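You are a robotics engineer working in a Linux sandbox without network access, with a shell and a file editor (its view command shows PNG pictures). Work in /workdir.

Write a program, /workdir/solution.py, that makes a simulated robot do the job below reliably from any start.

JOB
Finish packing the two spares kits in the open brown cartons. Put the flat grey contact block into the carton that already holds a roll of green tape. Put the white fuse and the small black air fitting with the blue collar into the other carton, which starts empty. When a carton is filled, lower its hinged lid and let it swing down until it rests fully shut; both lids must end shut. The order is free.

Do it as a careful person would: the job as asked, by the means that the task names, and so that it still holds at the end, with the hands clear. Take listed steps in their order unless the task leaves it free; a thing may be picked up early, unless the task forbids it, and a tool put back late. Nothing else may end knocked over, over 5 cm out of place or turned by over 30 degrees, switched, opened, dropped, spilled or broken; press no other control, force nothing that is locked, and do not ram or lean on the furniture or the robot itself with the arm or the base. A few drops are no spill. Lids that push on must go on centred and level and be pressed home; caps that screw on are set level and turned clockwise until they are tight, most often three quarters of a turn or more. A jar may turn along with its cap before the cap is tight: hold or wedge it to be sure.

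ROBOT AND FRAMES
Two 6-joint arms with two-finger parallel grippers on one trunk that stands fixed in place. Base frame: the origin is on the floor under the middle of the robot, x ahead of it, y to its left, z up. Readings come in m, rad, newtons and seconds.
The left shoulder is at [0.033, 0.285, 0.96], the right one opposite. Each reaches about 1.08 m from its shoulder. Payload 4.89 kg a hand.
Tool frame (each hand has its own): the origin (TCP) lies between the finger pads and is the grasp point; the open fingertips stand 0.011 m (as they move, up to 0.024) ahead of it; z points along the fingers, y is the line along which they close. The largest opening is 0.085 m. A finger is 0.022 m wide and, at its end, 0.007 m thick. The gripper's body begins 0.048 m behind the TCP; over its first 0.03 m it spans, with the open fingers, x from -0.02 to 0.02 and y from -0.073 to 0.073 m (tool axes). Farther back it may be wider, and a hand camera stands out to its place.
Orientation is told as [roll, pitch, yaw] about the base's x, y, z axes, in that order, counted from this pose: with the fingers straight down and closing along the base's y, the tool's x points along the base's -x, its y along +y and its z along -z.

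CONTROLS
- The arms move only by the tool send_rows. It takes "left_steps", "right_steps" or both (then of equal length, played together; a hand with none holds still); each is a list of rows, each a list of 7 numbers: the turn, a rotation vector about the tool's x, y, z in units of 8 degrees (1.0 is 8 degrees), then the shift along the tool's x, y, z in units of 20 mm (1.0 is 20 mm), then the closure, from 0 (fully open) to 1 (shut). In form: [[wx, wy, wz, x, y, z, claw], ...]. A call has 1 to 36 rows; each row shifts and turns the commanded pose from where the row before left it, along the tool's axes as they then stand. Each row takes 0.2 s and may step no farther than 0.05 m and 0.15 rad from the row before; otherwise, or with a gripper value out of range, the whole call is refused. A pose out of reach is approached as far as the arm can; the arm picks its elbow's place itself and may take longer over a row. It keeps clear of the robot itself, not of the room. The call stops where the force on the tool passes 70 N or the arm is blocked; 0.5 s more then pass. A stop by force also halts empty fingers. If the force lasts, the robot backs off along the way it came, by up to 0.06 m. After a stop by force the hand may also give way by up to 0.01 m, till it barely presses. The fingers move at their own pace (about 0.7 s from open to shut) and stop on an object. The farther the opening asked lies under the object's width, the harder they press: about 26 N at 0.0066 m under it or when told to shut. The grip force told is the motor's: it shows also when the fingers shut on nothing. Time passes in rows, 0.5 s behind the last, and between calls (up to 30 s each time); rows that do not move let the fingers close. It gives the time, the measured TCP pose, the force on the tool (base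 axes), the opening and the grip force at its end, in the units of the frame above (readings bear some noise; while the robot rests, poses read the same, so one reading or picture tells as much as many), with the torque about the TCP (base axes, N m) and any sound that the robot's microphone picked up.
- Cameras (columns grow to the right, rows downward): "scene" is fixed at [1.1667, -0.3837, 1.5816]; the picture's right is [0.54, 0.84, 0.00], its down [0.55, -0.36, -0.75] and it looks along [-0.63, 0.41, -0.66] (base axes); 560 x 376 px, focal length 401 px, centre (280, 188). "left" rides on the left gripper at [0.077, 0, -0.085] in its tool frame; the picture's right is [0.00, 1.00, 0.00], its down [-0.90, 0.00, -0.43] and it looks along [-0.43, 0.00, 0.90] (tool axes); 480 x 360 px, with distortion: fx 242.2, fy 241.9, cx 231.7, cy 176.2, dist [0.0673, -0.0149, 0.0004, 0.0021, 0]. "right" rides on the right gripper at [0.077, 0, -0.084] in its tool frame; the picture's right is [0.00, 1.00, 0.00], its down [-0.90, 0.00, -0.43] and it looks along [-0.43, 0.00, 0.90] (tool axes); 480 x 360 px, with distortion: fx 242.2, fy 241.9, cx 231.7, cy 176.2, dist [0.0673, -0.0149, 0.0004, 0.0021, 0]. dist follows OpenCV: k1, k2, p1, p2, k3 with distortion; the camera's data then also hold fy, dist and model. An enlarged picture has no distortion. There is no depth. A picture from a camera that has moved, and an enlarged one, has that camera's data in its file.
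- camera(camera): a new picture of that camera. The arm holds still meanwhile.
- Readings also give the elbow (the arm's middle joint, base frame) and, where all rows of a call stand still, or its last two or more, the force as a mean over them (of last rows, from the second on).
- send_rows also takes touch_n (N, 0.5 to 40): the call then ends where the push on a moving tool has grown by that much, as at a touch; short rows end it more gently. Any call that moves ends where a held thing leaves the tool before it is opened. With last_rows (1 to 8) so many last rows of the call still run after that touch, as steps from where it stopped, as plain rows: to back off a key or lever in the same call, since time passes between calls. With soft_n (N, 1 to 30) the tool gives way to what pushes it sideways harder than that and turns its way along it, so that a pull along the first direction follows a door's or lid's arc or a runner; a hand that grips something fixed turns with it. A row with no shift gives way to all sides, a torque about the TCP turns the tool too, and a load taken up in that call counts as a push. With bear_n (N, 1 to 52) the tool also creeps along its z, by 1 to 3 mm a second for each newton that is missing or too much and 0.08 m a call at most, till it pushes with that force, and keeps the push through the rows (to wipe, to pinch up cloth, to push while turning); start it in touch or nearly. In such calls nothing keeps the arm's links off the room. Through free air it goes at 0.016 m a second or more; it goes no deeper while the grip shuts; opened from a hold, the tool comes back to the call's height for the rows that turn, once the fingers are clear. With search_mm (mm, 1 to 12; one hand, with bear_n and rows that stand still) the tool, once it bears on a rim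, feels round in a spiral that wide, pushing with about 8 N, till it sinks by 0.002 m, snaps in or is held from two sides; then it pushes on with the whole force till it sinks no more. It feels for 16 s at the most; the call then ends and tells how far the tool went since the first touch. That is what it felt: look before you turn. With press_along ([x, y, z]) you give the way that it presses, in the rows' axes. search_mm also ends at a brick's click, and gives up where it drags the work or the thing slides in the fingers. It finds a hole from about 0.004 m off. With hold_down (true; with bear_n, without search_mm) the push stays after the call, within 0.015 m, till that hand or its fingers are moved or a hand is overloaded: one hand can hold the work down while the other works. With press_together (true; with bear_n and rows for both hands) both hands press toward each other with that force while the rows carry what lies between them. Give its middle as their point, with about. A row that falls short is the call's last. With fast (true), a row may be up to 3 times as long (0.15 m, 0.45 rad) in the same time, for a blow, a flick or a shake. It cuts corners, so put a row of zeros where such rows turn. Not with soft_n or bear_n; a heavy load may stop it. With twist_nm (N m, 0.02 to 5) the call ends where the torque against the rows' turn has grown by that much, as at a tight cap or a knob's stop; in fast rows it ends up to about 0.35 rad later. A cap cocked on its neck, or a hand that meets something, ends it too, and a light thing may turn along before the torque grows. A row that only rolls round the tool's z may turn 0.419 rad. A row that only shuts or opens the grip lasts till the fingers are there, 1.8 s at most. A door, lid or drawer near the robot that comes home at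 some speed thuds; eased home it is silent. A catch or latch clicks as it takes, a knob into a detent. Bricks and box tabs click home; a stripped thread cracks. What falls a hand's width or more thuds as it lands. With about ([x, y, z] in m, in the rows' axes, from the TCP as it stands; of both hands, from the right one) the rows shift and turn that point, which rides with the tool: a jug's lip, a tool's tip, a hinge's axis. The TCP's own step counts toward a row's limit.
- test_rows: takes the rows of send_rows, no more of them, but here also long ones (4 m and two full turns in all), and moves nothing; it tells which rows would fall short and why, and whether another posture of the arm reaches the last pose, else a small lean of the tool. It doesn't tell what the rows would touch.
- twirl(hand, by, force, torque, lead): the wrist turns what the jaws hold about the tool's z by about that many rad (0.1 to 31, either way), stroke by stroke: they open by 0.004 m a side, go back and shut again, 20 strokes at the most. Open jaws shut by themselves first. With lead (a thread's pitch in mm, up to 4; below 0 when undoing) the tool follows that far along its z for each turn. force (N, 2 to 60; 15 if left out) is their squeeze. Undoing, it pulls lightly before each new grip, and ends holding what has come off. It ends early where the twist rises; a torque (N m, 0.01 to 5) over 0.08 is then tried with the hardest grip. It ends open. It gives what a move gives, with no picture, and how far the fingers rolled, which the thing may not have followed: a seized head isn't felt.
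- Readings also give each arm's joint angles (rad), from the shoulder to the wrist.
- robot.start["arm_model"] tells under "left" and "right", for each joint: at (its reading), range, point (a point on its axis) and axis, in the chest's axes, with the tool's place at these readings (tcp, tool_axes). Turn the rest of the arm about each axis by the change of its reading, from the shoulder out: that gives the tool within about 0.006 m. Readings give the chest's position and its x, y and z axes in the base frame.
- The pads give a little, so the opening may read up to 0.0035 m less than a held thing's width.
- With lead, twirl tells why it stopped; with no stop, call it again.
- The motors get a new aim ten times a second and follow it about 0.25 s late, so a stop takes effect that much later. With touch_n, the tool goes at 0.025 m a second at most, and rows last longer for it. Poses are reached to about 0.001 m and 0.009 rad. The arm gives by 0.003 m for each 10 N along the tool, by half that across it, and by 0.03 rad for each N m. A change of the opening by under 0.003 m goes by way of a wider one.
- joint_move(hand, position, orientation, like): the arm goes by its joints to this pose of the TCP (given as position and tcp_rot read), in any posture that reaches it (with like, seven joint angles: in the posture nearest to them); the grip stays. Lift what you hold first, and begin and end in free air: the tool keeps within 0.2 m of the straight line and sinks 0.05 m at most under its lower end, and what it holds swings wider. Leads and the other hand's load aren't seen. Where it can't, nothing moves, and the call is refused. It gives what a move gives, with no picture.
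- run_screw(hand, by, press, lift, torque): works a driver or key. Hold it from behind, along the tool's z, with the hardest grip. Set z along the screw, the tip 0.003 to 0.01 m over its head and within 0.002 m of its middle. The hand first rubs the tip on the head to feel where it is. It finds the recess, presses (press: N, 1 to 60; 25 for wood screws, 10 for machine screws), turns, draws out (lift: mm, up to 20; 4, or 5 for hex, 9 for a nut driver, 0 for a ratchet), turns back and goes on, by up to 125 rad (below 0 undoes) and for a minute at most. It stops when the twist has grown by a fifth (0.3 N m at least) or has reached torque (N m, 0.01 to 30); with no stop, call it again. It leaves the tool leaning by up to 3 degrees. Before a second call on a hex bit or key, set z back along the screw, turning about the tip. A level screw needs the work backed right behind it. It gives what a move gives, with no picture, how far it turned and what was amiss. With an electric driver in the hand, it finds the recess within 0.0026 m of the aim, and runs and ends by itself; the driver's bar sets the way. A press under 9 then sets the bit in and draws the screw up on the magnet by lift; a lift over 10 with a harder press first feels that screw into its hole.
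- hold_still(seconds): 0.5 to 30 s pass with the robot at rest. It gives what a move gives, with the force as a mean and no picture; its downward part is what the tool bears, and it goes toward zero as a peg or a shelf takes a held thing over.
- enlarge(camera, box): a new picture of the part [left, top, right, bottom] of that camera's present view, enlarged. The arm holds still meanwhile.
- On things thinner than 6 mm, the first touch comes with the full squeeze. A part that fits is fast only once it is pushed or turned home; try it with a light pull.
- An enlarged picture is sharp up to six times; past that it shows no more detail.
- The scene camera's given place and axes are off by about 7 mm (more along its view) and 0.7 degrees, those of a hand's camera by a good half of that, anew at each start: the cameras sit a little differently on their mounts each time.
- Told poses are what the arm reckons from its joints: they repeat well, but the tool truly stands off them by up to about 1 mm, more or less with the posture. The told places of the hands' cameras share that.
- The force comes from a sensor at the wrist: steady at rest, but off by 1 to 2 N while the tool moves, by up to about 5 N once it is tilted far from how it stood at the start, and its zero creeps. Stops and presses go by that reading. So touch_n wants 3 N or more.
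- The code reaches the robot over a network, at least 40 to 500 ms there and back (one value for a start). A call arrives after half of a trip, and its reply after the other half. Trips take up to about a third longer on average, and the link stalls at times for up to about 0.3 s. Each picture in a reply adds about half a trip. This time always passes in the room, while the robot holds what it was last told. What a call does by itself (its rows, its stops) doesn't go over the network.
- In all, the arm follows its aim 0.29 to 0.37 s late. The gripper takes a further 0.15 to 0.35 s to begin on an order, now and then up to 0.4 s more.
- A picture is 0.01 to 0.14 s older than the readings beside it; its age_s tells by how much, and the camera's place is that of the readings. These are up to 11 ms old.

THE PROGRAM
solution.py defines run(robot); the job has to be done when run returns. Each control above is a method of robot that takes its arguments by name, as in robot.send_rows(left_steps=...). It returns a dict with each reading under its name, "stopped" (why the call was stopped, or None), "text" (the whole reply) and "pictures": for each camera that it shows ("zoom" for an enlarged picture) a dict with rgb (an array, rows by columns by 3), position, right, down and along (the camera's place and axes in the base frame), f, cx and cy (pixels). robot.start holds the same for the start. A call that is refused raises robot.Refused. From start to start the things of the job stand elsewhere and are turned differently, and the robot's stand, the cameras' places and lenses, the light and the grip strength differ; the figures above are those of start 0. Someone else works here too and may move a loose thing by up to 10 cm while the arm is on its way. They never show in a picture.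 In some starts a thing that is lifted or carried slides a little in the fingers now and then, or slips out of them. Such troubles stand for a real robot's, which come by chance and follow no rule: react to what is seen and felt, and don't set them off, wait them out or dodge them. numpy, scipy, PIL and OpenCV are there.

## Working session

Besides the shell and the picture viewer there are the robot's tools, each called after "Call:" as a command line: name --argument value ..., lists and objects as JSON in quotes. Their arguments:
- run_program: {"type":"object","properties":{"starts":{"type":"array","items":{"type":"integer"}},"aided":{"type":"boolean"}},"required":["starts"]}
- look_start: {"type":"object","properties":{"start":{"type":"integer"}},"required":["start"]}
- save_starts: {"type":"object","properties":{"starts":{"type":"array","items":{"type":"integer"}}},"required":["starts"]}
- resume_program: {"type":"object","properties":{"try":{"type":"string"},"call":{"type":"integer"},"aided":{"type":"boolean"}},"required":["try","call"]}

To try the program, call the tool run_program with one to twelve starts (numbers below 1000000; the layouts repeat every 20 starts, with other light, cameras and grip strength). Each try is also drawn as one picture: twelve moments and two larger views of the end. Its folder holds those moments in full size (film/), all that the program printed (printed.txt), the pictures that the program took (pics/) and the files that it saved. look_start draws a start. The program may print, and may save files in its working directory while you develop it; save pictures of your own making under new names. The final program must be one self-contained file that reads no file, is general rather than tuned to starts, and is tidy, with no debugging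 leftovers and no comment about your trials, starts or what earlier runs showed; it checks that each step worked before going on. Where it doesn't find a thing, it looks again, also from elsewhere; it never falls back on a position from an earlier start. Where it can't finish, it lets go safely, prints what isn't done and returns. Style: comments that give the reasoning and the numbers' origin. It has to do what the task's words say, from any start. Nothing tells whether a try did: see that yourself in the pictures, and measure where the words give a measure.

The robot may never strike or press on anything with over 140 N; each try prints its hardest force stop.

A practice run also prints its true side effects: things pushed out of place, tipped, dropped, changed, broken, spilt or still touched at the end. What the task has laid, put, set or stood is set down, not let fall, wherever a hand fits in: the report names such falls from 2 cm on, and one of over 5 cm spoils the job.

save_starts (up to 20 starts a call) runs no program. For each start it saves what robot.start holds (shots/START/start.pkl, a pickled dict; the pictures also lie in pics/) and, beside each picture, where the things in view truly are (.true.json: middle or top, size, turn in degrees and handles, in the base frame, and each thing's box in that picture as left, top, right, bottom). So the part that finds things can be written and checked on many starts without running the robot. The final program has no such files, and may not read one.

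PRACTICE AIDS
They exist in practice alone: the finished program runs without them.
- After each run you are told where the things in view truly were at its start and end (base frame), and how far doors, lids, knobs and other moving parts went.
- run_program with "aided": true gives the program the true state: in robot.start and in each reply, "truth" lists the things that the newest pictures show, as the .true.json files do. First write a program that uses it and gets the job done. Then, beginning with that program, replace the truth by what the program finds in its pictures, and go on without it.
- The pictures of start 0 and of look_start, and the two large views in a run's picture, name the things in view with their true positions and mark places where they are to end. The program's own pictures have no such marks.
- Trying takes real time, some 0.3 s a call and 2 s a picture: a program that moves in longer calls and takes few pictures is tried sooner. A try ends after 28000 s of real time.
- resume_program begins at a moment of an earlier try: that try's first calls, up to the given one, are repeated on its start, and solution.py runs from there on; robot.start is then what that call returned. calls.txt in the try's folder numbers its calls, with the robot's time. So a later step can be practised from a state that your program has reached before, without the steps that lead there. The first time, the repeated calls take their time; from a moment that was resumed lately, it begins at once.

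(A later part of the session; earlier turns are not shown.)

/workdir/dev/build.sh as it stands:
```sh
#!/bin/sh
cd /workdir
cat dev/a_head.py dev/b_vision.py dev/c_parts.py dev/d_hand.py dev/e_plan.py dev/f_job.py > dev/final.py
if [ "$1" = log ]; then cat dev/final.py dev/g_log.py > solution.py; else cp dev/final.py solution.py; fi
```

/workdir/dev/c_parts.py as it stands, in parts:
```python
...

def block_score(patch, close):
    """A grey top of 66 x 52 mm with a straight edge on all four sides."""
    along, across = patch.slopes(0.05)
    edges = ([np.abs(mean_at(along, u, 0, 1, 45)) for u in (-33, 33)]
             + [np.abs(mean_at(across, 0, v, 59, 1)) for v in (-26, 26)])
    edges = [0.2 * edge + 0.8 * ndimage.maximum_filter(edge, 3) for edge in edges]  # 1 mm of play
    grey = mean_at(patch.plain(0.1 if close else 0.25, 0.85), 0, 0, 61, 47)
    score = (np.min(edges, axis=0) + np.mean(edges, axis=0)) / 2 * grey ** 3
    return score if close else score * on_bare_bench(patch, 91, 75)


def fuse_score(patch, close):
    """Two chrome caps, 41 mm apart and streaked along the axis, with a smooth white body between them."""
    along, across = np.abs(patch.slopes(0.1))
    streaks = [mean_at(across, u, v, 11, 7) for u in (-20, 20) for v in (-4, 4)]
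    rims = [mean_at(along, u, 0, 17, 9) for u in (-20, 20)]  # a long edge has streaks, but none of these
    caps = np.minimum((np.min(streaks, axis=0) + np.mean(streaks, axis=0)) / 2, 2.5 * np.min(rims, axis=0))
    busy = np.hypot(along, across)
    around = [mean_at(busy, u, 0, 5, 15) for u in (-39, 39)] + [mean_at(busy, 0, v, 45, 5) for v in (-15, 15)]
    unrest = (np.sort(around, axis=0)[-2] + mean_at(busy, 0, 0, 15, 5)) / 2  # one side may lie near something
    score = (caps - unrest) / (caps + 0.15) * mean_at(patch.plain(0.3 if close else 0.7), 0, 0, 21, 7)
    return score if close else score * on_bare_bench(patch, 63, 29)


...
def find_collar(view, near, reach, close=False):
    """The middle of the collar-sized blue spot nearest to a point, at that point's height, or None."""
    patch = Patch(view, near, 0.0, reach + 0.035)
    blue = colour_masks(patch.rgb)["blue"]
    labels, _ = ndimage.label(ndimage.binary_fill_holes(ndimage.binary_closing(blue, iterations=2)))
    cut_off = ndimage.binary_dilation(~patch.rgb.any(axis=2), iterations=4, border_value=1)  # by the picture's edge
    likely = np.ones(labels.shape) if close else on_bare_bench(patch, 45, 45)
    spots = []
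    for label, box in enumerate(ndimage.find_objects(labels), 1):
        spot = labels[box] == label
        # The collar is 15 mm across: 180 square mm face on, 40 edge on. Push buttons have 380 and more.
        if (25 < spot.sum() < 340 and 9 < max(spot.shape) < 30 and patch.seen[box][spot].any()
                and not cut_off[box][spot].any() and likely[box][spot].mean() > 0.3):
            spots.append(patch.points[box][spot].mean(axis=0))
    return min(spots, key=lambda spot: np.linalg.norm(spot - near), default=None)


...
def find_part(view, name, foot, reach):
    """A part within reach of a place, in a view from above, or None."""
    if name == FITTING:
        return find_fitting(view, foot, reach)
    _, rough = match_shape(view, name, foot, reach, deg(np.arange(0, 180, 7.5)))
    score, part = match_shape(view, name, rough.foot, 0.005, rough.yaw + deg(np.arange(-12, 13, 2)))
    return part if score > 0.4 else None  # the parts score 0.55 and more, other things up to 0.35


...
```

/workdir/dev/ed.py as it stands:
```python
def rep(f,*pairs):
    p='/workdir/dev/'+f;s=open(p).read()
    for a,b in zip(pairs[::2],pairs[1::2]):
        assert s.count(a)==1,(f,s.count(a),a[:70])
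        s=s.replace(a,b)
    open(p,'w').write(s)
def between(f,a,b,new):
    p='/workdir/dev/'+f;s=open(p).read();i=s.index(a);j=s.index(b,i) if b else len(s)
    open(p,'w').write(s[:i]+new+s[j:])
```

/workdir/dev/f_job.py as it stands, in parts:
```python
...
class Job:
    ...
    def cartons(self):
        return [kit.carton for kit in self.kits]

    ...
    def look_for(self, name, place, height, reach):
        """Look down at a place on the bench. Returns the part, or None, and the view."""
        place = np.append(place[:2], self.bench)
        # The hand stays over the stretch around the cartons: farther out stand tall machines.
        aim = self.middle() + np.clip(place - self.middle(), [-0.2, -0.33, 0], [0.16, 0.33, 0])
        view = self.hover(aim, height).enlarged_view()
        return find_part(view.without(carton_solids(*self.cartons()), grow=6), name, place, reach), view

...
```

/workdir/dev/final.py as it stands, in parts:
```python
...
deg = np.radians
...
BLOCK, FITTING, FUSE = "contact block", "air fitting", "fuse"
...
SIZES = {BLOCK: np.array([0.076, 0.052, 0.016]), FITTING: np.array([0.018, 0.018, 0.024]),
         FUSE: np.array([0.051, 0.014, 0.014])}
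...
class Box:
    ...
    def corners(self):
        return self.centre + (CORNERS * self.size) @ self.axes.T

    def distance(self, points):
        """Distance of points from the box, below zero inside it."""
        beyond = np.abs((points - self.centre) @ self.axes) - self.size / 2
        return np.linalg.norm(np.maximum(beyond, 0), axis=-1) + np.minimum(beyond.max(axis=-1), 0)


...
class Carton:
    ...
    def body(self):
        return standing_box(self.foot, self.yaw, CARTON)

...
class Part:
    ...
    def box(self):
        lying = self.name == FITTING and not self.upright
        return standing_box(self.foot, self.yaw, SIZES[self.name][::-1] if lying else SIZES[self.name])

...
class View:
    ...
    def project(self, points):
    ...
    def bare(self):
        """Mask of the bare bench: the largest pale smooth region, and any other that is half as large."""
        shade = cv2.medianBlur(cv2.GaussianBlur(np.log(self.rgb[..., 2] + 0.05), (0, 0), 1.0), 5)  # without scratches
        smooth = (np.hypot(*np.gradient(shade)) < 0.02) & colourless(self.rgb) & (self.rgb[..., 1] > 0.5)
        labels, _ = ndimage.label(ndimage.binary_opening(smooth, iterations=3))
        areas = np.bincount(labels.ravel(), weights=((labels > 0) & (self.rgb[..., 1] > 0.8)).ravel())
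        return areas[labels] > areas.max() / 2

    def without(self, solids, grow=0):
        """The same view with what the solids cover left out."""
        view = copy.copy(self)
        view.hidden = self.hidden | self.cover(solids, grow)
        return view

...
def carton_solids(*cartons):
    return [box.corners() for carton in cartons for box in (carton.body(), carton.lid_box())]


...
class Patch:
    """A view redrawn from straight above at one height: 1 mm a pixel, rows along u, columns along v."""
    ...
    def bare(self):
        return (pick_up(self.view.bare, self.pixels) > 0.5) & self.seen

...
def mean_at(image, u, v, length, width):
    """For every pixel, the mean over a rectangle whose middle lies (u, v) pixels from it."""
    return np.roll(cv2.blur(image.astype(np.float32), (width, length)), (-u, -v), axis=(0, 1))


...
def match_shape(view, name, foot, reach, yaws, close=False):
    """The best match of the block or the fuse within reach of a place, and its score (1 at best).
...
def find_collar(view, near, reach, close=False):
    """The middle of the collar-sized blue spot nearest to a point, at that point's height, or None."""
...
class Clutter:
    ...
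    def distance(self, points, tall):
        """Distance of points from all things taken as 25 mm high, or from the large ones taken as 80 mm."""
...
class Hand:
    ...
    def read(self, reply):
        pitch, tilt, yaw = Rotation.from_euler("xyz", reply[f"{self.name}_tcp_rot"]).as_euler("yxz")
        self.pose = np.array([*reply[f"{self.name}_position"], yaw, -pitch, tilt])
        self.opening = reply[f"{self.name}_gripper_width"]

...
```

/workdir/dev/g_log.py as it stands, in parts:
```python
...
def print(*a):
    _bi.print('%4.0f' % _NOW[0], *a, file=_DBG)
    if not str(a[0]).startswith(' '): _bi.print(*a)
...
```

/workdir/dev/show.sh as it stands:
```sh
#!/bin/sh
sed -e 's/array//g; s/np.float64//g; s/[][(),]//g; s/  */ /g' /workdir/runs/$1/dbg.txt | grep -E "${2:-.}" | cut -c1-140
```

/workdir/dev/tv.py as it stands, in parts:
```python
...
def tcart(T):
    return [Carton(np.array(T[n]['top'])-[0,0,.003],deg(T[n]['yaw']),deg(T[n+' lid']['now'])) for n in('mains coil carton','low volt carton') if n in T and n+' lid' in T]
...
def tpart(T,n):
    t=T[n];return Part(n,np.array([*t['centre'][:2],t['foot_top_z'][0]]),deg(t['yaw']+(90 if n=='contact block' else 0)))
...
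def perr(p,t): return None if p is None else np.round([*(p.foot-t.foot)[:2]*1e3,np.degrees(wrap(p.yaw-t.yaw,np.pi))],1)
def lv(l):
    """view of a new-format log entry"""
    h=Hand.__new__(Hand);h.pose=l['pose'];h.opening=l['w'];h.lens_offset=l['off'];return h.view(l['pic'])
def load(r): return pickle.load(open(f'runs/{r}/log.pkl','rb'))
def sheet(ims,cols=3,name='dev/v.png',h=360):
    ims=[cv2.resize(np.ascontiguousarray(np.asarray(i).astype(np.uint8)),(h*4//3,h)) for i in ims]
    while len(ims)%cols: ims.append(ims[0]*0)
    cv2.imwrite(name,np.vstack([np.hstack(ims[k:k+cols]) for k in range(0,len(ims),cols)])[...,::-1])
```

```bash
cd /workdir; dev/show.sh 013_start67 | sed -n '/DROP air/,$p' | grep -v -E 'test drop' | cut -c1-105 | head -58; for s in 54 62 77; do dev/show.sh 013_start$s 'TRUE|DROP' | head -5 | tr '\n' ';'; echo; done
```

```text
 162 DROP air fitting 9
 166 TRUE air f 0.761 -0.06 0.811 -140.0 0
 166 #23 carton 701.8 -149.5 798.4 178.8 110.4 1.0
 170 #25 find air f 0.11 None err None sc 0
 172 #26 find air f 0.19 759.2 -58.2 799.2 0 True err -1.8 1.8 -0.8 -40 0 sc 0
 175 #27 find air f 0.11 760.5 -59. 799.2 0 True err -0.5 1. -0.8 -40 0 sc 0
 175 plan right None 1.8s
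 175 plan left None 1.8s
 175 plan right 18 42 -90. 25. 0. 25. 783.5 41. 826.9 1.1s
 188 #28 shift 0.9 -0.7 true 0.5 -1. sc 0
 195 touch 0.2 w 42.4
 196 #29 shift -0.2 -1.6 true -0.3 -1. sc 0
 212 touch 0.1 w 13.7
 217 TRUE air f 0.802 0.042 0.811 -49.0 0
 217 #30 find air f 0.11 800.7 42.7 799.4 0 True err -1.3 0.7 -0.6 49 0 sc 0
 217 plan right 18 42 0. 25. -1.2 25. 724.8 -150. 830.1 1.9s
 226 #31 shift 0.3 -0.4 true 1.3 -0.7 sc 0
 233 touch 0.0 w 42.8
 234 #32 shift 1.6 -0.2 true 1.3 -0.3 sc 0
 242 #33 carton 702.5 -150.3 799.2 178.9 110.7 0.89
 251 touch -0.1 w 17.7
 257 TRUE air f 0.731 -0.151 0.814 -50.0 0
 257 #34 carton 701.7 -149.4 798.7 178.8 110.5 1.0
 260 #36 find fuse 0.19 722.5 34.3 799.4 79 False err 1.5 1.3 2.4 -1 150 sc 62.0
 265 #37 find fuse 0.11 722.9 34.2 799.4 79 False err 1.9 1.2 2.4 -1 150 sc 62.0
 265 plan right 14 38 -100.9 15. -1.2 15. 685.4 -149. 829.9 3.4s
 278 #38 shift -1. -7.5 true -1.9 -1.2 sc 61.0
 284 touch 0.3 w 37.6
 286 #39 shift -2.5 -9.8 true -2.4 -1.1 sc 52.0
 293 DROP fuse 15
 297 TRUE fuse 0.648 -0.044 0.807 -177.0 42
 297 #40 carton 701.3 -149.2 798.8 178.8 110.5 1.0
 301 #42 find fuse 0.11 648.1 -42.9 799.6 5 False err 0.1 1.1 2.6 2 42 sc 62.0
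 304 #43 find fuse 0.11 649.4 -41.7 799.6 4 False err 1.4 2.3 2.6 1 42 sc 65.0
 304 plan right None 3.1s
 304 plan left None 3.1s
 304 plan right 51 75 -85.9 0. -90. 0. 689.4 38.3 821.5 0.3s
 320 #44 shift -0.9 -2. true -1.4 -2.3 sc 51.0
 326 touch 0.1 w 75.2
 328 #45 shift 0.9 -1. true -0.4 -2.2 sc 56.0
 342 touch -0.0 w 51.1
 350 TRUE fuse 0.69 0.039 0.807 179.0 11
 350 #46 find fuse 0.11 691. 40.2 799.7 0 False err 1. 1.2 0.7 1 11 sc 68.0
 350 plan right 14 38 -0.1 15. -1.2 15. 685.1 -148.9 830.2 3.0s
 360 TRUE fuse 0.728 -0.06 0.807 -178.0 138
 360 #47 shift None true 37. -100.2 sc -4.0
 360 The fuse: it no longer lies where it did.
 365 #48 find fuse 0.11 607. -64.4 799.7 -7 False err -121. -4.4 2.7 -9 138 sc 45.0
 368 #49 find fuse 0.11 None err None sc 24.0
 372 #50 find fuse 0.19 None err None sc 25.0
 376 #51 find fuse 0.19 None err None sc 24.0
 380 #52 find fuse 0.19 None err None sc 35.0
 385 #53 find fuse 0.19 None err None sc 13.0
 391 #54 find fuse 0.19 728.4 -54.4 799.7 0 False err 0.4 5.6 2.7 -2 138 sc 62.0
 395 #55 find fuse 0.11 729.3 -55.6 799.7 0 False err 1.3 4.4 2.7 -2 138 sc 65.0
 395 plan right None 3.1s
 395 plan left None 3.0s
 395 plan right 51 75 -89.6 5. -90. 5. 769.3 45.5 822.5 1.6s
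 42 DROP contact block 8; 45 TRUE conta 0.678 0.0 0.808 80.0 180; 74 TRUE conta 0.678 0.0 0.808 81.0 180; 112 TRUE conta 0.719 0.199 0.827 90.0 180; 173 DROP air fitting 19;
 38 DROP contact block 20; 41 TRUE conta 0.597 -0.016 0.808 106.0 180; 103 TRUE conta 0.569 -0.025 0.808 90.0 180; 137 TRUE conta 0.57 0.15 0.827 90.0 180; 193 DROP air fitting 2;
 35 DROP contact block 11; 38 TRUE conta 0.55 -0.07 0.808 -90.0 0; 77 TRUE conta 0.52 -0.039 0.808 -90.0 0; 108 TRUE conta 0.571 0.15 0.83 -89.0 0; 160 DROP air fitting 16;
```

```bash
cd /workdir; cat > dev/t1.py <<'E'
exec(open('dev/tv.py').read())
M=load('013_start67');C=tcart(M[50]['truth']);ims=[]
for k in (48,50,52,55):
    ims.append(M[k]['pic']['rgb'])
for k,f in ((48,[.607,-.064,.807]),(50,[.728,-.06,.807]),(52,[.728,-.06,.807]),(55,[.728,-.06,.807])):
    v=lv(M[k]).without(carton_solids(*C),6);p=Patch(v,np.array(f),0,.05)
    im=np.clip(p.rgb*200,0,255);im[~p.seen]*=[.6,.6,1];im[p.bare()]*=[.8,1,.8];ims.append(np.pad(im,((0,0),(17,17),(0,0))))
sheet(ims,4,h=285)
E
python3 dev/t1.py
```

```text
(no output)
```

View /workdir/dev/v.png

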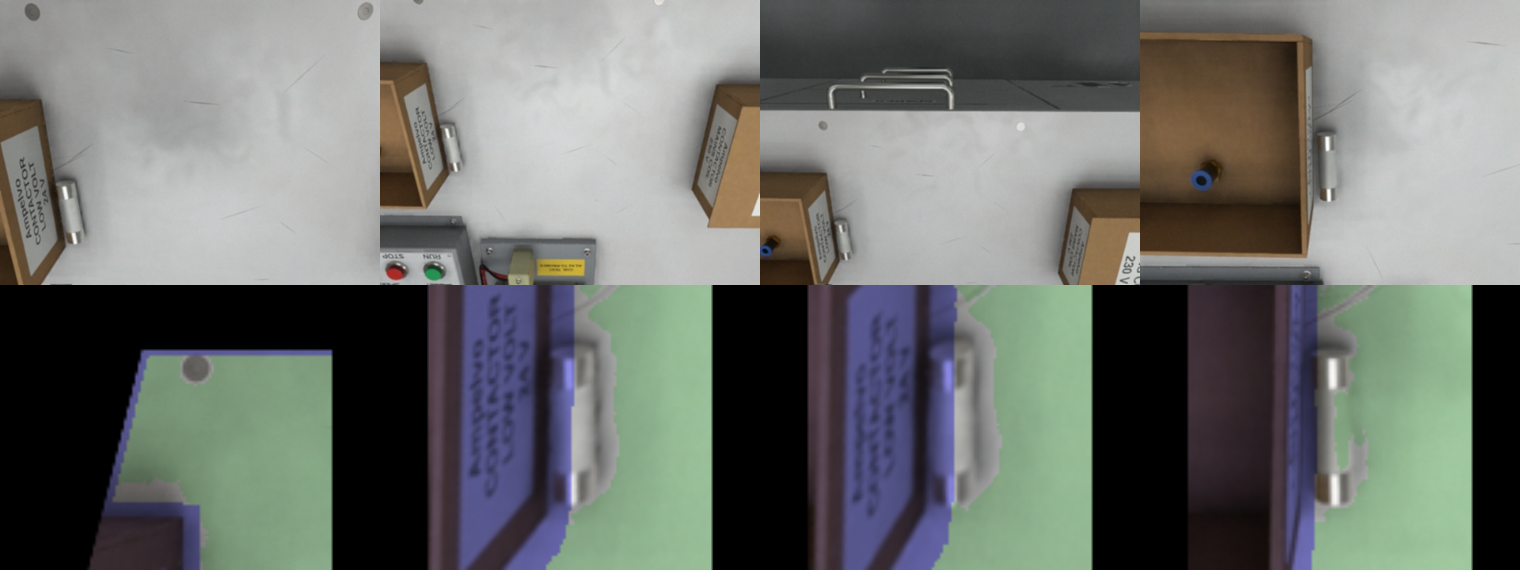

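```bash
cd /workdir; cat > dev/t4.py <<'E'
exec(open('dev/tv.py').read())
import os
runs=sorted(os.path.basename(os.path.dirname(f)) for f in glob.glob('runs/*/log.pkl') if os.path.basename(os.path.dirname(f))>='009')
D=[]
for r in runs:
    for k,l in enumerate(load(r)):
        if l.get('tag')=='find' and l['name'] in l['truth']:
            l['id']=f'{r[1:3]}_{r[9:]}#{k}';l['C']=tcart(l['truth']);D.append(l)
pickle.dump(D,open('/tmp/finds.pkl','wb'));print(len(D))
E
python3 dev/t4.py; cat > dev/t5.py <<'E'
exec(open('dev/tv.py').read())
D=pickle.load(open('/tmp/finds.pkl','rb'));seen=set()
for l in D:
    n=l['name']
    if n==FITTING: continue
    t=tpart(l['truth'],n);t.foot[2]=.8;gap=min(c.body().distance(t.box().corners()).min() for c in l['C'])
    key=(l['id'].split('#')[0],tuple(np.round(t.foot[:2]*100)),tuple(np.round(l['pose'][:2]*30)))
    if gap>.02 or key in seen or np.abs(t.foot-l['foot'])[:2].max()>l['reach']: continue
    seen.add(key);out=[]
    for g in (6,3,1):
        v=lv(l).without(carton_solids(*l['C']),g)
        if not (0<v.project(t.foot)).all() or not (v.project(t.foot)<v.shape[::-1]).all(): break
        _,r=match_shape(v,n,t.foot,.02,deg(np.arange(0,180,7.5)));s,p=match_shape(v,n,r.foot,.005,r.yaw+deg(np.arange(-12,13,2)))
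        out.append('%.2f %s'%(s,perr(p,t)))
    if out: print(l['id'],n[:4],l['reach'],'gap %.0f'%(gap*1e3),*out,sep=' | ')
E
python3 dev/t5.py | sed 's/  */ /g'
```

```text
321
11_54#7 | cont | 0.11 | gap 18 | 0.60 [ 0.6 -4.2 0.5] | 0.67 [ 0.1 -3.7 0.1] | 0.71 [ 0.4 -3.7 -0.1]
11_54#8 | cont | 0.11 | gap 18 | 0.61 [ 0. -3.7 -0.2] | 0.69 [-0. -3.6 -0.4] | 0.77 [ 0.2 -3.3 -0.3]
12_54#39 | fuse | 0.11 | gap 2 | 0.48 [ 3.3 0.7 -14.1] | 0.54 [ 2.5 -0.2 -11.7] | 0.56 [ 2.2 -0.7 -9.7]
12_54#40 | fuse | 0.11 | gap 2 | 0.59 [ 1.4 0.7 -9.7] | 0.64 [ 1.2 0.1 -6.5] | 0.64 [ 1.3 0.5 -5. ]
12_62#15 | cont | 0.11 | gap 14 | 0.82 [ 3.1 -0.6 -0.5] | 0.76 [ 3. 0.4 -0.1] | 0.72 [ 3.4 -2.6 0.4]
12_62#16 | cont | 0.11 | gap 14 | 0.85 [ 2.2 -1.7 -0.6] | 0.85 [ 2.2 -1.7 -0.6] | 0.85 [ 2.2 -1.7 -0.6]
12_62#60 | fuse | 0.11 | gap 12 | 0.55 [ 2.1 -1.6 -0.2] | 0.55 [ 2.1 -1.6 -0.2] | 0.55 [ 2. -1.6 -0.4]
12_62#61 | fuse | 0.11 | gap 12 | 0.56 [ 1.8 0.3 -0.8] | 0.55 [ 1.9 -0.4 -2.1] | 0.52 [ 1.9 -0.3 -1.9]
12_77#72 | fuse | 0.11 | gap 19 | 0.58 [ 0.7 1. -2.2] | 0.58 [ 0.7 1. -2.2] | 0.58 [ 0.7 1. -2.2]
13_54#47 | fuse | 0.19 | gap 7 | 0.11 [ 0.6 -2.4 2.6] | 0.36 [ 1.9 -1.6 3. ] | 0.52 [ 2. -1.8 1.3]
13_54#49 | fuse | 0.19 | gap 7 | 0.16 [ 6.2 16.7 -29.1] | 0.46 [ 4.4 -0. 0.3] | 0.56 [ 4.5 -1. -0.7]
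13_54#51 | fuse | 0.19 | gap 7 | 0.45 [0.6 1. 2.7] | 0.59 [0.7 0. 0.8] | 0.60 [1. 0.1 1. ]
13_67#48 | fuse | 0.11 | gap 3 | 0.50 [ 1.4 3. -2.3] | 0.62 [ 1.1 2.3 -3.3] | 0.65 [ 1. 2.3 -3.8]
13_67#50 | fuse | 0.19 | gap 3 | 0.29 [ 1. 4. -2.2] | 0.55 [ 0.9 3.2 -3.8] | 0.60 [ 1.4 2.9 -3.7]
13_67#51 | fuse | 0.19 | gap 3 | 0.37 [ 0.7 4. -2. ] | 0.57 [ 0.8 3.2 -3.1] | 0.60 [-0.1 3.1 -2.6]
13_67#52 | fuse | 0.19 | gap 3 | 0.21 [ 2.3 4.5 -3.6] | 0.53 [ 2.6 3. -3.4] | 0.59 [ 1.5 3. -4. ]
13_67#54 | fuse | 0.19 | gap 3 | 0.65 [ 0.2 5.2 -1.2] | 0.68 [ 0.2 4.9 -1. ] | 0.67 [ 0.4 4.9 -0.6]
13_67#55 | fuse | 0.11 | gap 3 | 0.65 [ 1.2 4.3 -1.3] | 0.65 [ 1.2 4.2 -1.4] | 0.65 [ 1.4 4.1 -0.9]
```

```bash
cd /workdir; python3 - <<'E'
exec(open('dev/ed.py').read())
rep('f_job.py','carton_solids(*self.cartons()), grow=6)','carton_solids(*self.cartons()), grow=2)')
E
dev/build.sh log; cat > dev/t6.py <<'E'
exec(open('dev/tv.py').read())
D=pickle.load(open('/tmp/finds.pkl','rb'));n=[BLOCK,FUSE][int(sys.argv[1])];F=[];T=[]
if len(sys.argv)>2:
    _o=on_bare_bench
    def on_bare_bench(*a): return np.sqrt(_o(*a))
for l in D[int(sys.argv[1])::2]:
    v=lv(l).without(carton_solids(*l['C']),2);t=tpart(l['truth'],n) if n in l['truth'] else None
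    if t: v=v.without([replace(t.box(),size=t.box().size+.004).corners()])
    _,r=match_shape(v,n,l['foot'],l['reach'],deg(np.arange(0,180,15)));s,p=match_shape(v,n,r.foot,.005,r.yaw+deg(np.arange(-12,13,4)))
    F.append((round(float(s),2),l['id'],l['reach'],tuple(((p.foot-l['C'][0].foot)[:2]*1e3).astype(int).tolist())))
print(n,len(F),*sorted(F)[::-1][:7],sep='\n')
E
export OMP_NUM_THREADS=1 OPENBLAS_NUM_THREADS=1; python3 dev/t6.py 0 s > /tmp/a.txt & python3 dev/t6.py 1; wait; cat /tmp/a.txt
```

```text
fuse
160
(0.64, '12_67#38', 0.19, (-143, 263))
(0.53, '10_49#4', 0.19, (-144, -348))
(0.52, '12_62#61', 0.11, (-142, -347))
(0.49, '13_77#14', 0.11, (-141, -163))
(0.47, '13_67#46', 0.11, (-111, -366))
(0.44, '13_77#4', 0.19, (-112, -364))
(0.41, '12_67#40', 0.19, (-17, 270))
contact block
161
(0.39, '13_54#31', 0.11, (121, -401))
(0.22, '12_62#65', 0.11, (-123, -407))
(0.21, '11_60#25', 0.11, (-44, -264))
(0.2, '12_67#14', 0.11, (-122, -176))
(0.2, '12_64#19', 0.11, (121, -399))
(0.19, '12_77#54', 0.11, (-30, -336))
(0.19, '12_77#42', 0.11, (-31, -336))
```

```bash
cd /workdir; cat > dev/t1.py <<'E'
exec(open('dev/tv.py').read())
D={l['id']:l for l in pickle.load(open('/tmp/finds.pkl','rb'))};ims=[]
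for i,xy in (('12_67#38',(-143,263)),('10_49#4',(-144,-348)),('12_62#61',(-142,-347)),('13_77#14',(-141,-163)),('13_67#46',(-111,-366)),('13_77#4',(-112,-364))):
    l=D[i];v=lv(l).without(carton_solids(*l['C']),2);f=l['C'][0].foot+[xy[0]/1e3,xy[1]/1e3,0]
    s,p=match_shape(v,FUSE,f,.005,deg(np.arange(0,180,5)));P=Patch(v,p.foot+[0,0,.007],p.yaw,.05)
    im=np.clip(P.rgb*200,0,255);im[~P.seen]=im[~P.seen]*[.6,.6,1]+[0,0,40];im[P.bare()]*=[.8,1,.8];cv2.rectangle(im,(43,25),(57,75),(255,0,0),1);ims.append(np.pad(im,((0,0),(17,17),(0,0))))
sheet(ims,6,h=200)
E
python3 dev/t1.py
```

```text
(no output)
```

View /workdir/dev/v.png

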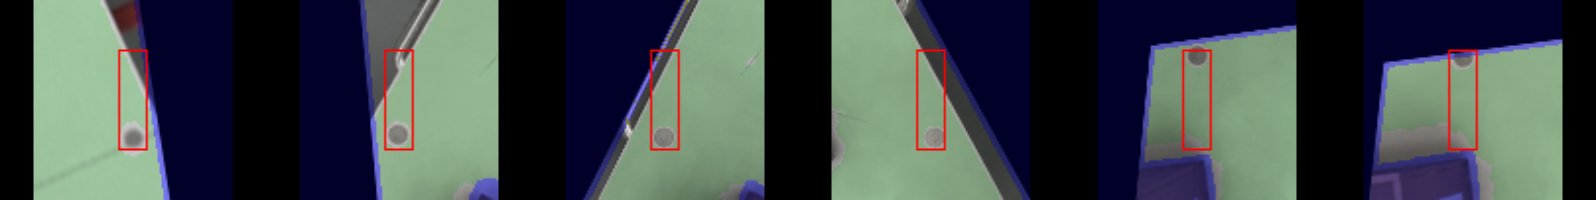

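```bash
cd /workdir; cat > dev/t1.py <<'E'
exec(open('dev/tv.py').read())
for r in ('010_start49','010_start50','011_start56','011_start59','010_start46','010_start45'):
    L=load(r);o=[]
    for l in L[:4]:
        if l['pic']['rgb'].shape[1]!=480 or l['pic'].get('dist') is None:
            v=lv(l);c=min(tcart(L[3]['truth']),key=lambda c:np.linalg.norm(c.foot-l['pose'][:3]));e=(v.origin-c.foot)*1e3
            o.append((l['arm'],np.degrees(l['pose'][3:5]).round(),e.round(),'hidden %.0f'%((-e[0]-58)*73/(e[2]-76))))
    print(r,o)
E
python3 dev/t1.py | sed 's/array//g; s/  */ /g'
```

```text
010_start49 [('left', ([-0., -0.]), ([-82., 6., 417.]), 'hidden 5'), ('right', ([ 0., -0.]), ([-85., -26., 409.]), 'hidden 6')]
010_start50 [('left', ([-0., -0.]), ([-86., 17., 416.]), 'hidden 6'), ('right', ([-0., -0.]), ([-83., 6., 413.]), 'hidden 5')]
011_start56 [('left', ([-0., -0.]), ([-66., -4., 413.]), 'hidden 2'), ('right', ([-0., -0.]), ([-69., -25., 420.]), 'hidden 2')]
011_start59 [('right', ([-0., -0.]), ([-97., -28., 422.]), 'hidden 8'), ('left', ([ 0., -0.]), ([-94., -4., 412.]), 'hidden 8')]
010_start46 [('left', ([-0., -0.]), ([-70., 11., 410.]), 'hidden 3'), ('right', ([ 0., -0.]), ([-77., 2., 414.]), 'hidden 4')]
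010_start45 [('right', ([-0., -0.]), ([-75., -1., 417.]), 'hidden 4'), ('left', ([-0., -0.]), ([-68., -1., 413.]), 'hidden 2')]
```

```bash
cd /workdir; cat > dev/t6.py <<'E'
exec(open('dev/tv.py').read())
D=pickle.load(open('/tmp/finds.pkl','rb'));F=[];G=[];_o=on_bare_bench
def share(patch,length,width):
    def f(m): return mean_at(m,0,0,length+8,width+8)*(length+8)*(width+8)-mean_at(m,0,0,length,width)*length*width
    return f(patch.bare())/(f(patch.seen)+10)
def on_bare_bench(p,a,b): return np.clip((share(p,a,b)-.2)/.35,0,1)
for l in D[int(sys.argv[1])::2]:
    n=BLOCK;v0=v=lv(l).without(carton_solids(*l['C']),2);t=tpart(l['truth'],n) if n in l['truth'] else None
    if t: v=v.without([replace(t.box(),size=t.box().size+.004).corners()])
    _,r=match_shape(v,n,l['foot'],l['reach'],deg(np.arange(0,180,15)));s,p=match_shape(v,n,r.foot,.005,r.yaw+deg(np.arange(-12,13,4)))
    P=Patch(v,p.foot+[0,0,.013],p.yaw,.06)
    F.append((round(float(s),2),l['id'],l['reach'],tuple(((p.foot-l['C'][0].foot)[:2]*1e3).astype(int).tolist()),'%.2f'%share(P,91,75)[60,60],np.clip(P.rgb*200,0,255)))
    v=v0
    if FITTING in l['truth']:
        t=tpart(l['truth'],FITTING);v=v0.without([replace(t.box(),size=np.array([.04,.04,.03])).corners()])
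    c=find_collar(v,l['foot']+[0,0,.024],l['reach'])
    if c is not None: G.append((l['id'],((c-l['C'][0].foot)[:2]*1e3).round()))
F.sort(key=lambda f:-f[0]);print(*[f[:5] for f in F[:5]],sep='\n');print('collar',G[:8],len(G))
pickle.dump([f[5] for f in F[:3]],open('/tmp/f%s.pkl'%sys.argv[1],'wb'))
E
export OMP_NUM_THREADS=1 OPENBLAS_NUM_THREADS=1; python3 dev/t6.py 0 > /tmp/a.txt & python3 dev/t6.py 1; wait; cat /tmp/a.txt; python3 -c "
exec(open('dev/tv.py').read())
sheet([np.pad(i,((0,0),(20,20),(0,0))) for k in '10' for i in pickle.load(open(f'/tmp/f{k}.pkl','rb'))],6,h=200)"
```

```text
(0.41, '12_67#40', 0.19, (155, 167), '0.52')
(0.38, '12_54#29', 0.11, (122, -400), '0.68')
(0.32, '10_50#19', 0.19, (120, -396), '0.55')
(0.32, '11_59#18', 0.19, (120, -394), '0.51')
(0.32, '13_67#4', 0.19, (121, -392), '0.52')
collar [] 0
(0.39, '13_54#31', 0.11, (121, -401), '0.83')
(0.35, '12_64#19', 0.11, (122, -398), '0.56')
(0.33, '12_67#4', 0.19, (121, -393), '0.52')
(0.31, '11_53#13', 0.19, (123, -397), '0.50')
(0.3, '11_54#4', 0.19, (121, -394), '0.51')
collar [] 0
```

View /workdir/dev/v.png

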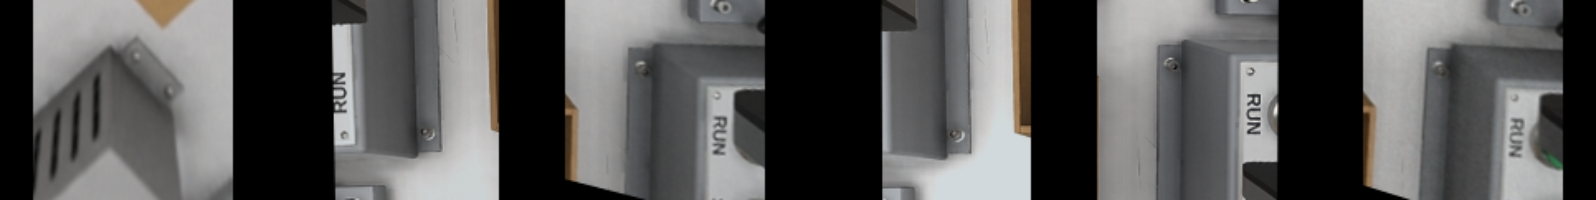

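```bash
cd /workdir; python3 - <<'E'
exec(open('dev/ed.py').read())
between('c_parts.py','def on_bare_bench','def block_score','''def bare_share(patch, length, width):
    """For every pixel, how much of a 4 mm frame around a rectangle is bare bench, of what is seen of it."""
    def in_frame(mask):
        return (mean_at(mask, 0, 0, length + 8, width + 8) * (length + 8) * (width + 8)
                - mean_at(mask, 0, 0, length, width) * length * width)
    return in_frame(patch.bare()) / (in_frame(patch.seen) + 10)


''')
rep('c_parts.py','''    return score if close else score * on_bare_bench(patch, 91, 75)
''','''    # At the bench's edge or against a machine, half of the frame is still bare.
    return score if close else score * np.interp(bare_share(patch, 91, 75), [0.2, 0.5], [0, 1])
''','''    return score if close else score * on_bare_bench(patch, 63, 29)
''','''    # This asks for more bare bench, as a screw head and a nearby edge can pass for the two caps.
    return score if close else score * np.interp(bare_share(patch, 63, 29), [0.5, 0.8], [0, 1])
''','''    likely = np.ones(labels.shape) if close else on_bare_bench(patch, 45, 45)
''','''    on_bench = np.ones(labels.shape) if close else bare_share(patch, 45, 45)
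''','likely[box][spot].mean() > 0.3','on_bench[box][spot].mean() > 0.3',
'''    return part if score > 0.4 else None  # the parts score 0.55 and more, other things up to 0.35
''','''    # The block scores 0.65 and more, a grey housing's corner up to 0.4; the fuse scores 0.5 and more.
    return part if score > (0.5 if name == BLOCK else 0.4) else None
''')
E
dev/build.sh log; cat > dev/t7.py <<'E'
exec(open('dev/tv.py').read())
D=pickle.load(open('/tmp/finds.pkl','rb'));R={n:[] for n in SIZES};_ms=match_shape;SC=[0]
def match_shape(*a,**k):
    r=_ms(*a,**k);SC.append(r[0]);return r
for l in D[int(sys.argv[1])::2]:
    n=l['name'];t=tpart(l['truth'],n);t.foot[2]=.8;v=lv(l).without(carton_solids(*l['C']),2);px=v.project(t.box().corners())
    inview=(px>5).all() and (px<np.array(v.shape[::-1])-5).all() and np.abs(t.foot-l['foot'])[:2].max()<l['reach']-.01
    p=find_part(v,n,l['foot'],l['reach']);e=None if p is None else np.linalg.norm((p.foot-t.foot)[:2])*1e3
    if (p is None and inview) or (p and e>6): print(l['id'],n[:4],l['reach'],inview,e and round(e),'%.2f'%SC[-1],((t.foot-l['C'][0].foot)[:2]*1e3).round())
    elif p: R[n].append((SC[-1],e))
for n in R: a=np.array(R[n]);print(n,len(a),'score',np.percentile(a[:,0],[0,5,50]),'err',np.percentile(a[:,1],[50,95,100]))
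E
export OMP_NUM_THREADS=1 OPENBLAS_NUM_THREADS=1; python3 dev/t7.py 0 > /tmp/a.txt & python3 dev/t7.py 1; wait; cat /tmp/a.txt
```

```text
12_54#10 cont 0.11 True 9 0.61 [ -37. -226.]
12_62#38 air  0.11 True 10 0.89 [  34. -311.]
12_64#18 air  0.11 False 7 0.66 [  59. -322.]
contact block 50 score [0.52 0.64 0.77] err [2.13 3.64 3.76]
air fitting 40 score [0.52 0.61 0.76] err [1.37 3.6  4.88]
fuse 57 score [0.47 0.56 0.63] err [2.37 4.55 4.64]
12_67#39 air  0.19 True None 0.76 [   7. -357.]
12_67#43 air  0.19 True None 0.76 [   7. -357.]
contact block 54 score [0.57 0.61 0.76] err [1.86 3.68 3.98]
air fitting 47 score [0.57 0.58 0.76] err [1.46 3.67 5.14]
fuse 54 score [0.54 0.55 0.63] err [2.39 4.04 4.97]
```

```bash
cd /workdir; cat > dev/t1.py <<'E'
exec(open('dev/tv.py').read())
D={l['id']:l for l in pickle.load(open('/tmp/finds.pkl','rb'))};ims=[];low=[]
for i,l in D.items():
    if l['name']==BLOCK and BLOCK in l['truth']:
        t=tpart(l['truth'],BLOCK);t.foot[2]=.8;s,p=match_shape(lv(l).without(carton_solids(*l['C']),2),BLOCK,t.foot,.005,t.yaw+deg(np.arange(-4,5,2)))
        if .3<s<.63: low.append((i,round(float(s),2),l['truth'][BLOCK]['tilt'],l['reach']))
print(low)
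for i in ('12_54#10',low[-1][0],'12_62#38','12_62#39','12_64#18','12_64#19'):
    l=D[i];n=l['name'];v=lv(l).without(carton_solids(*l['C']),2);p=find_part(v,n,l['foot'],l['reach']);t=tpart(l['truth'],n);t.foot[2]=.8
    print(i,perr(p,t),p.upright,l['truth'][n]['tilt'])
    im=np.array(l['pic']['rgb']).copy();cv2.polylines(im,[cv2.convexHull(v.project(p.box().corners()).astype(np.int32))],True,(255,0,0),1)
    c=v.project(t.foot).astype(int);r=150 if n==BLOCK else 60;im=np.pad(im,((200,200),(200,200),(0,0)));ims.append(im[c[1]+200-r*3//4:c[1]+200+r*3//4,c[0]+200-r:c[0]+200+r])
sheet(ims,6,h=200)
E
python3 dev/t1.py
```

```text
[('09_24#5', 0.62, 0, 0.11), ('10_43#5', 0.6, 0, 0.11), ('10_51#7', 0.62, 0, 0.11), ('12_54#10', 0.58, 0, 0.11), ('12_64#5', 0.62, 0, 0.11), ('12_77#10', 0.59, 0, 0.11), ('13_67#10', 0.5, 165, 0.11), ('13_67#11', 0.58, 165, 0.11)]
12_54#10 [-3.6  8.   0.2] False 0
13_67#11 [1.4 1.2 3. ] False 165
12_62#38 [-3.9 -9.3 78. ] True 98
12_62#39 [-3.3 -3.9 -3.2] False 98
12_64#18 [ -1.   -6.6 -42. ] True 98
12_64#19 [ 0.2 -2.7 63.3] False 98
```

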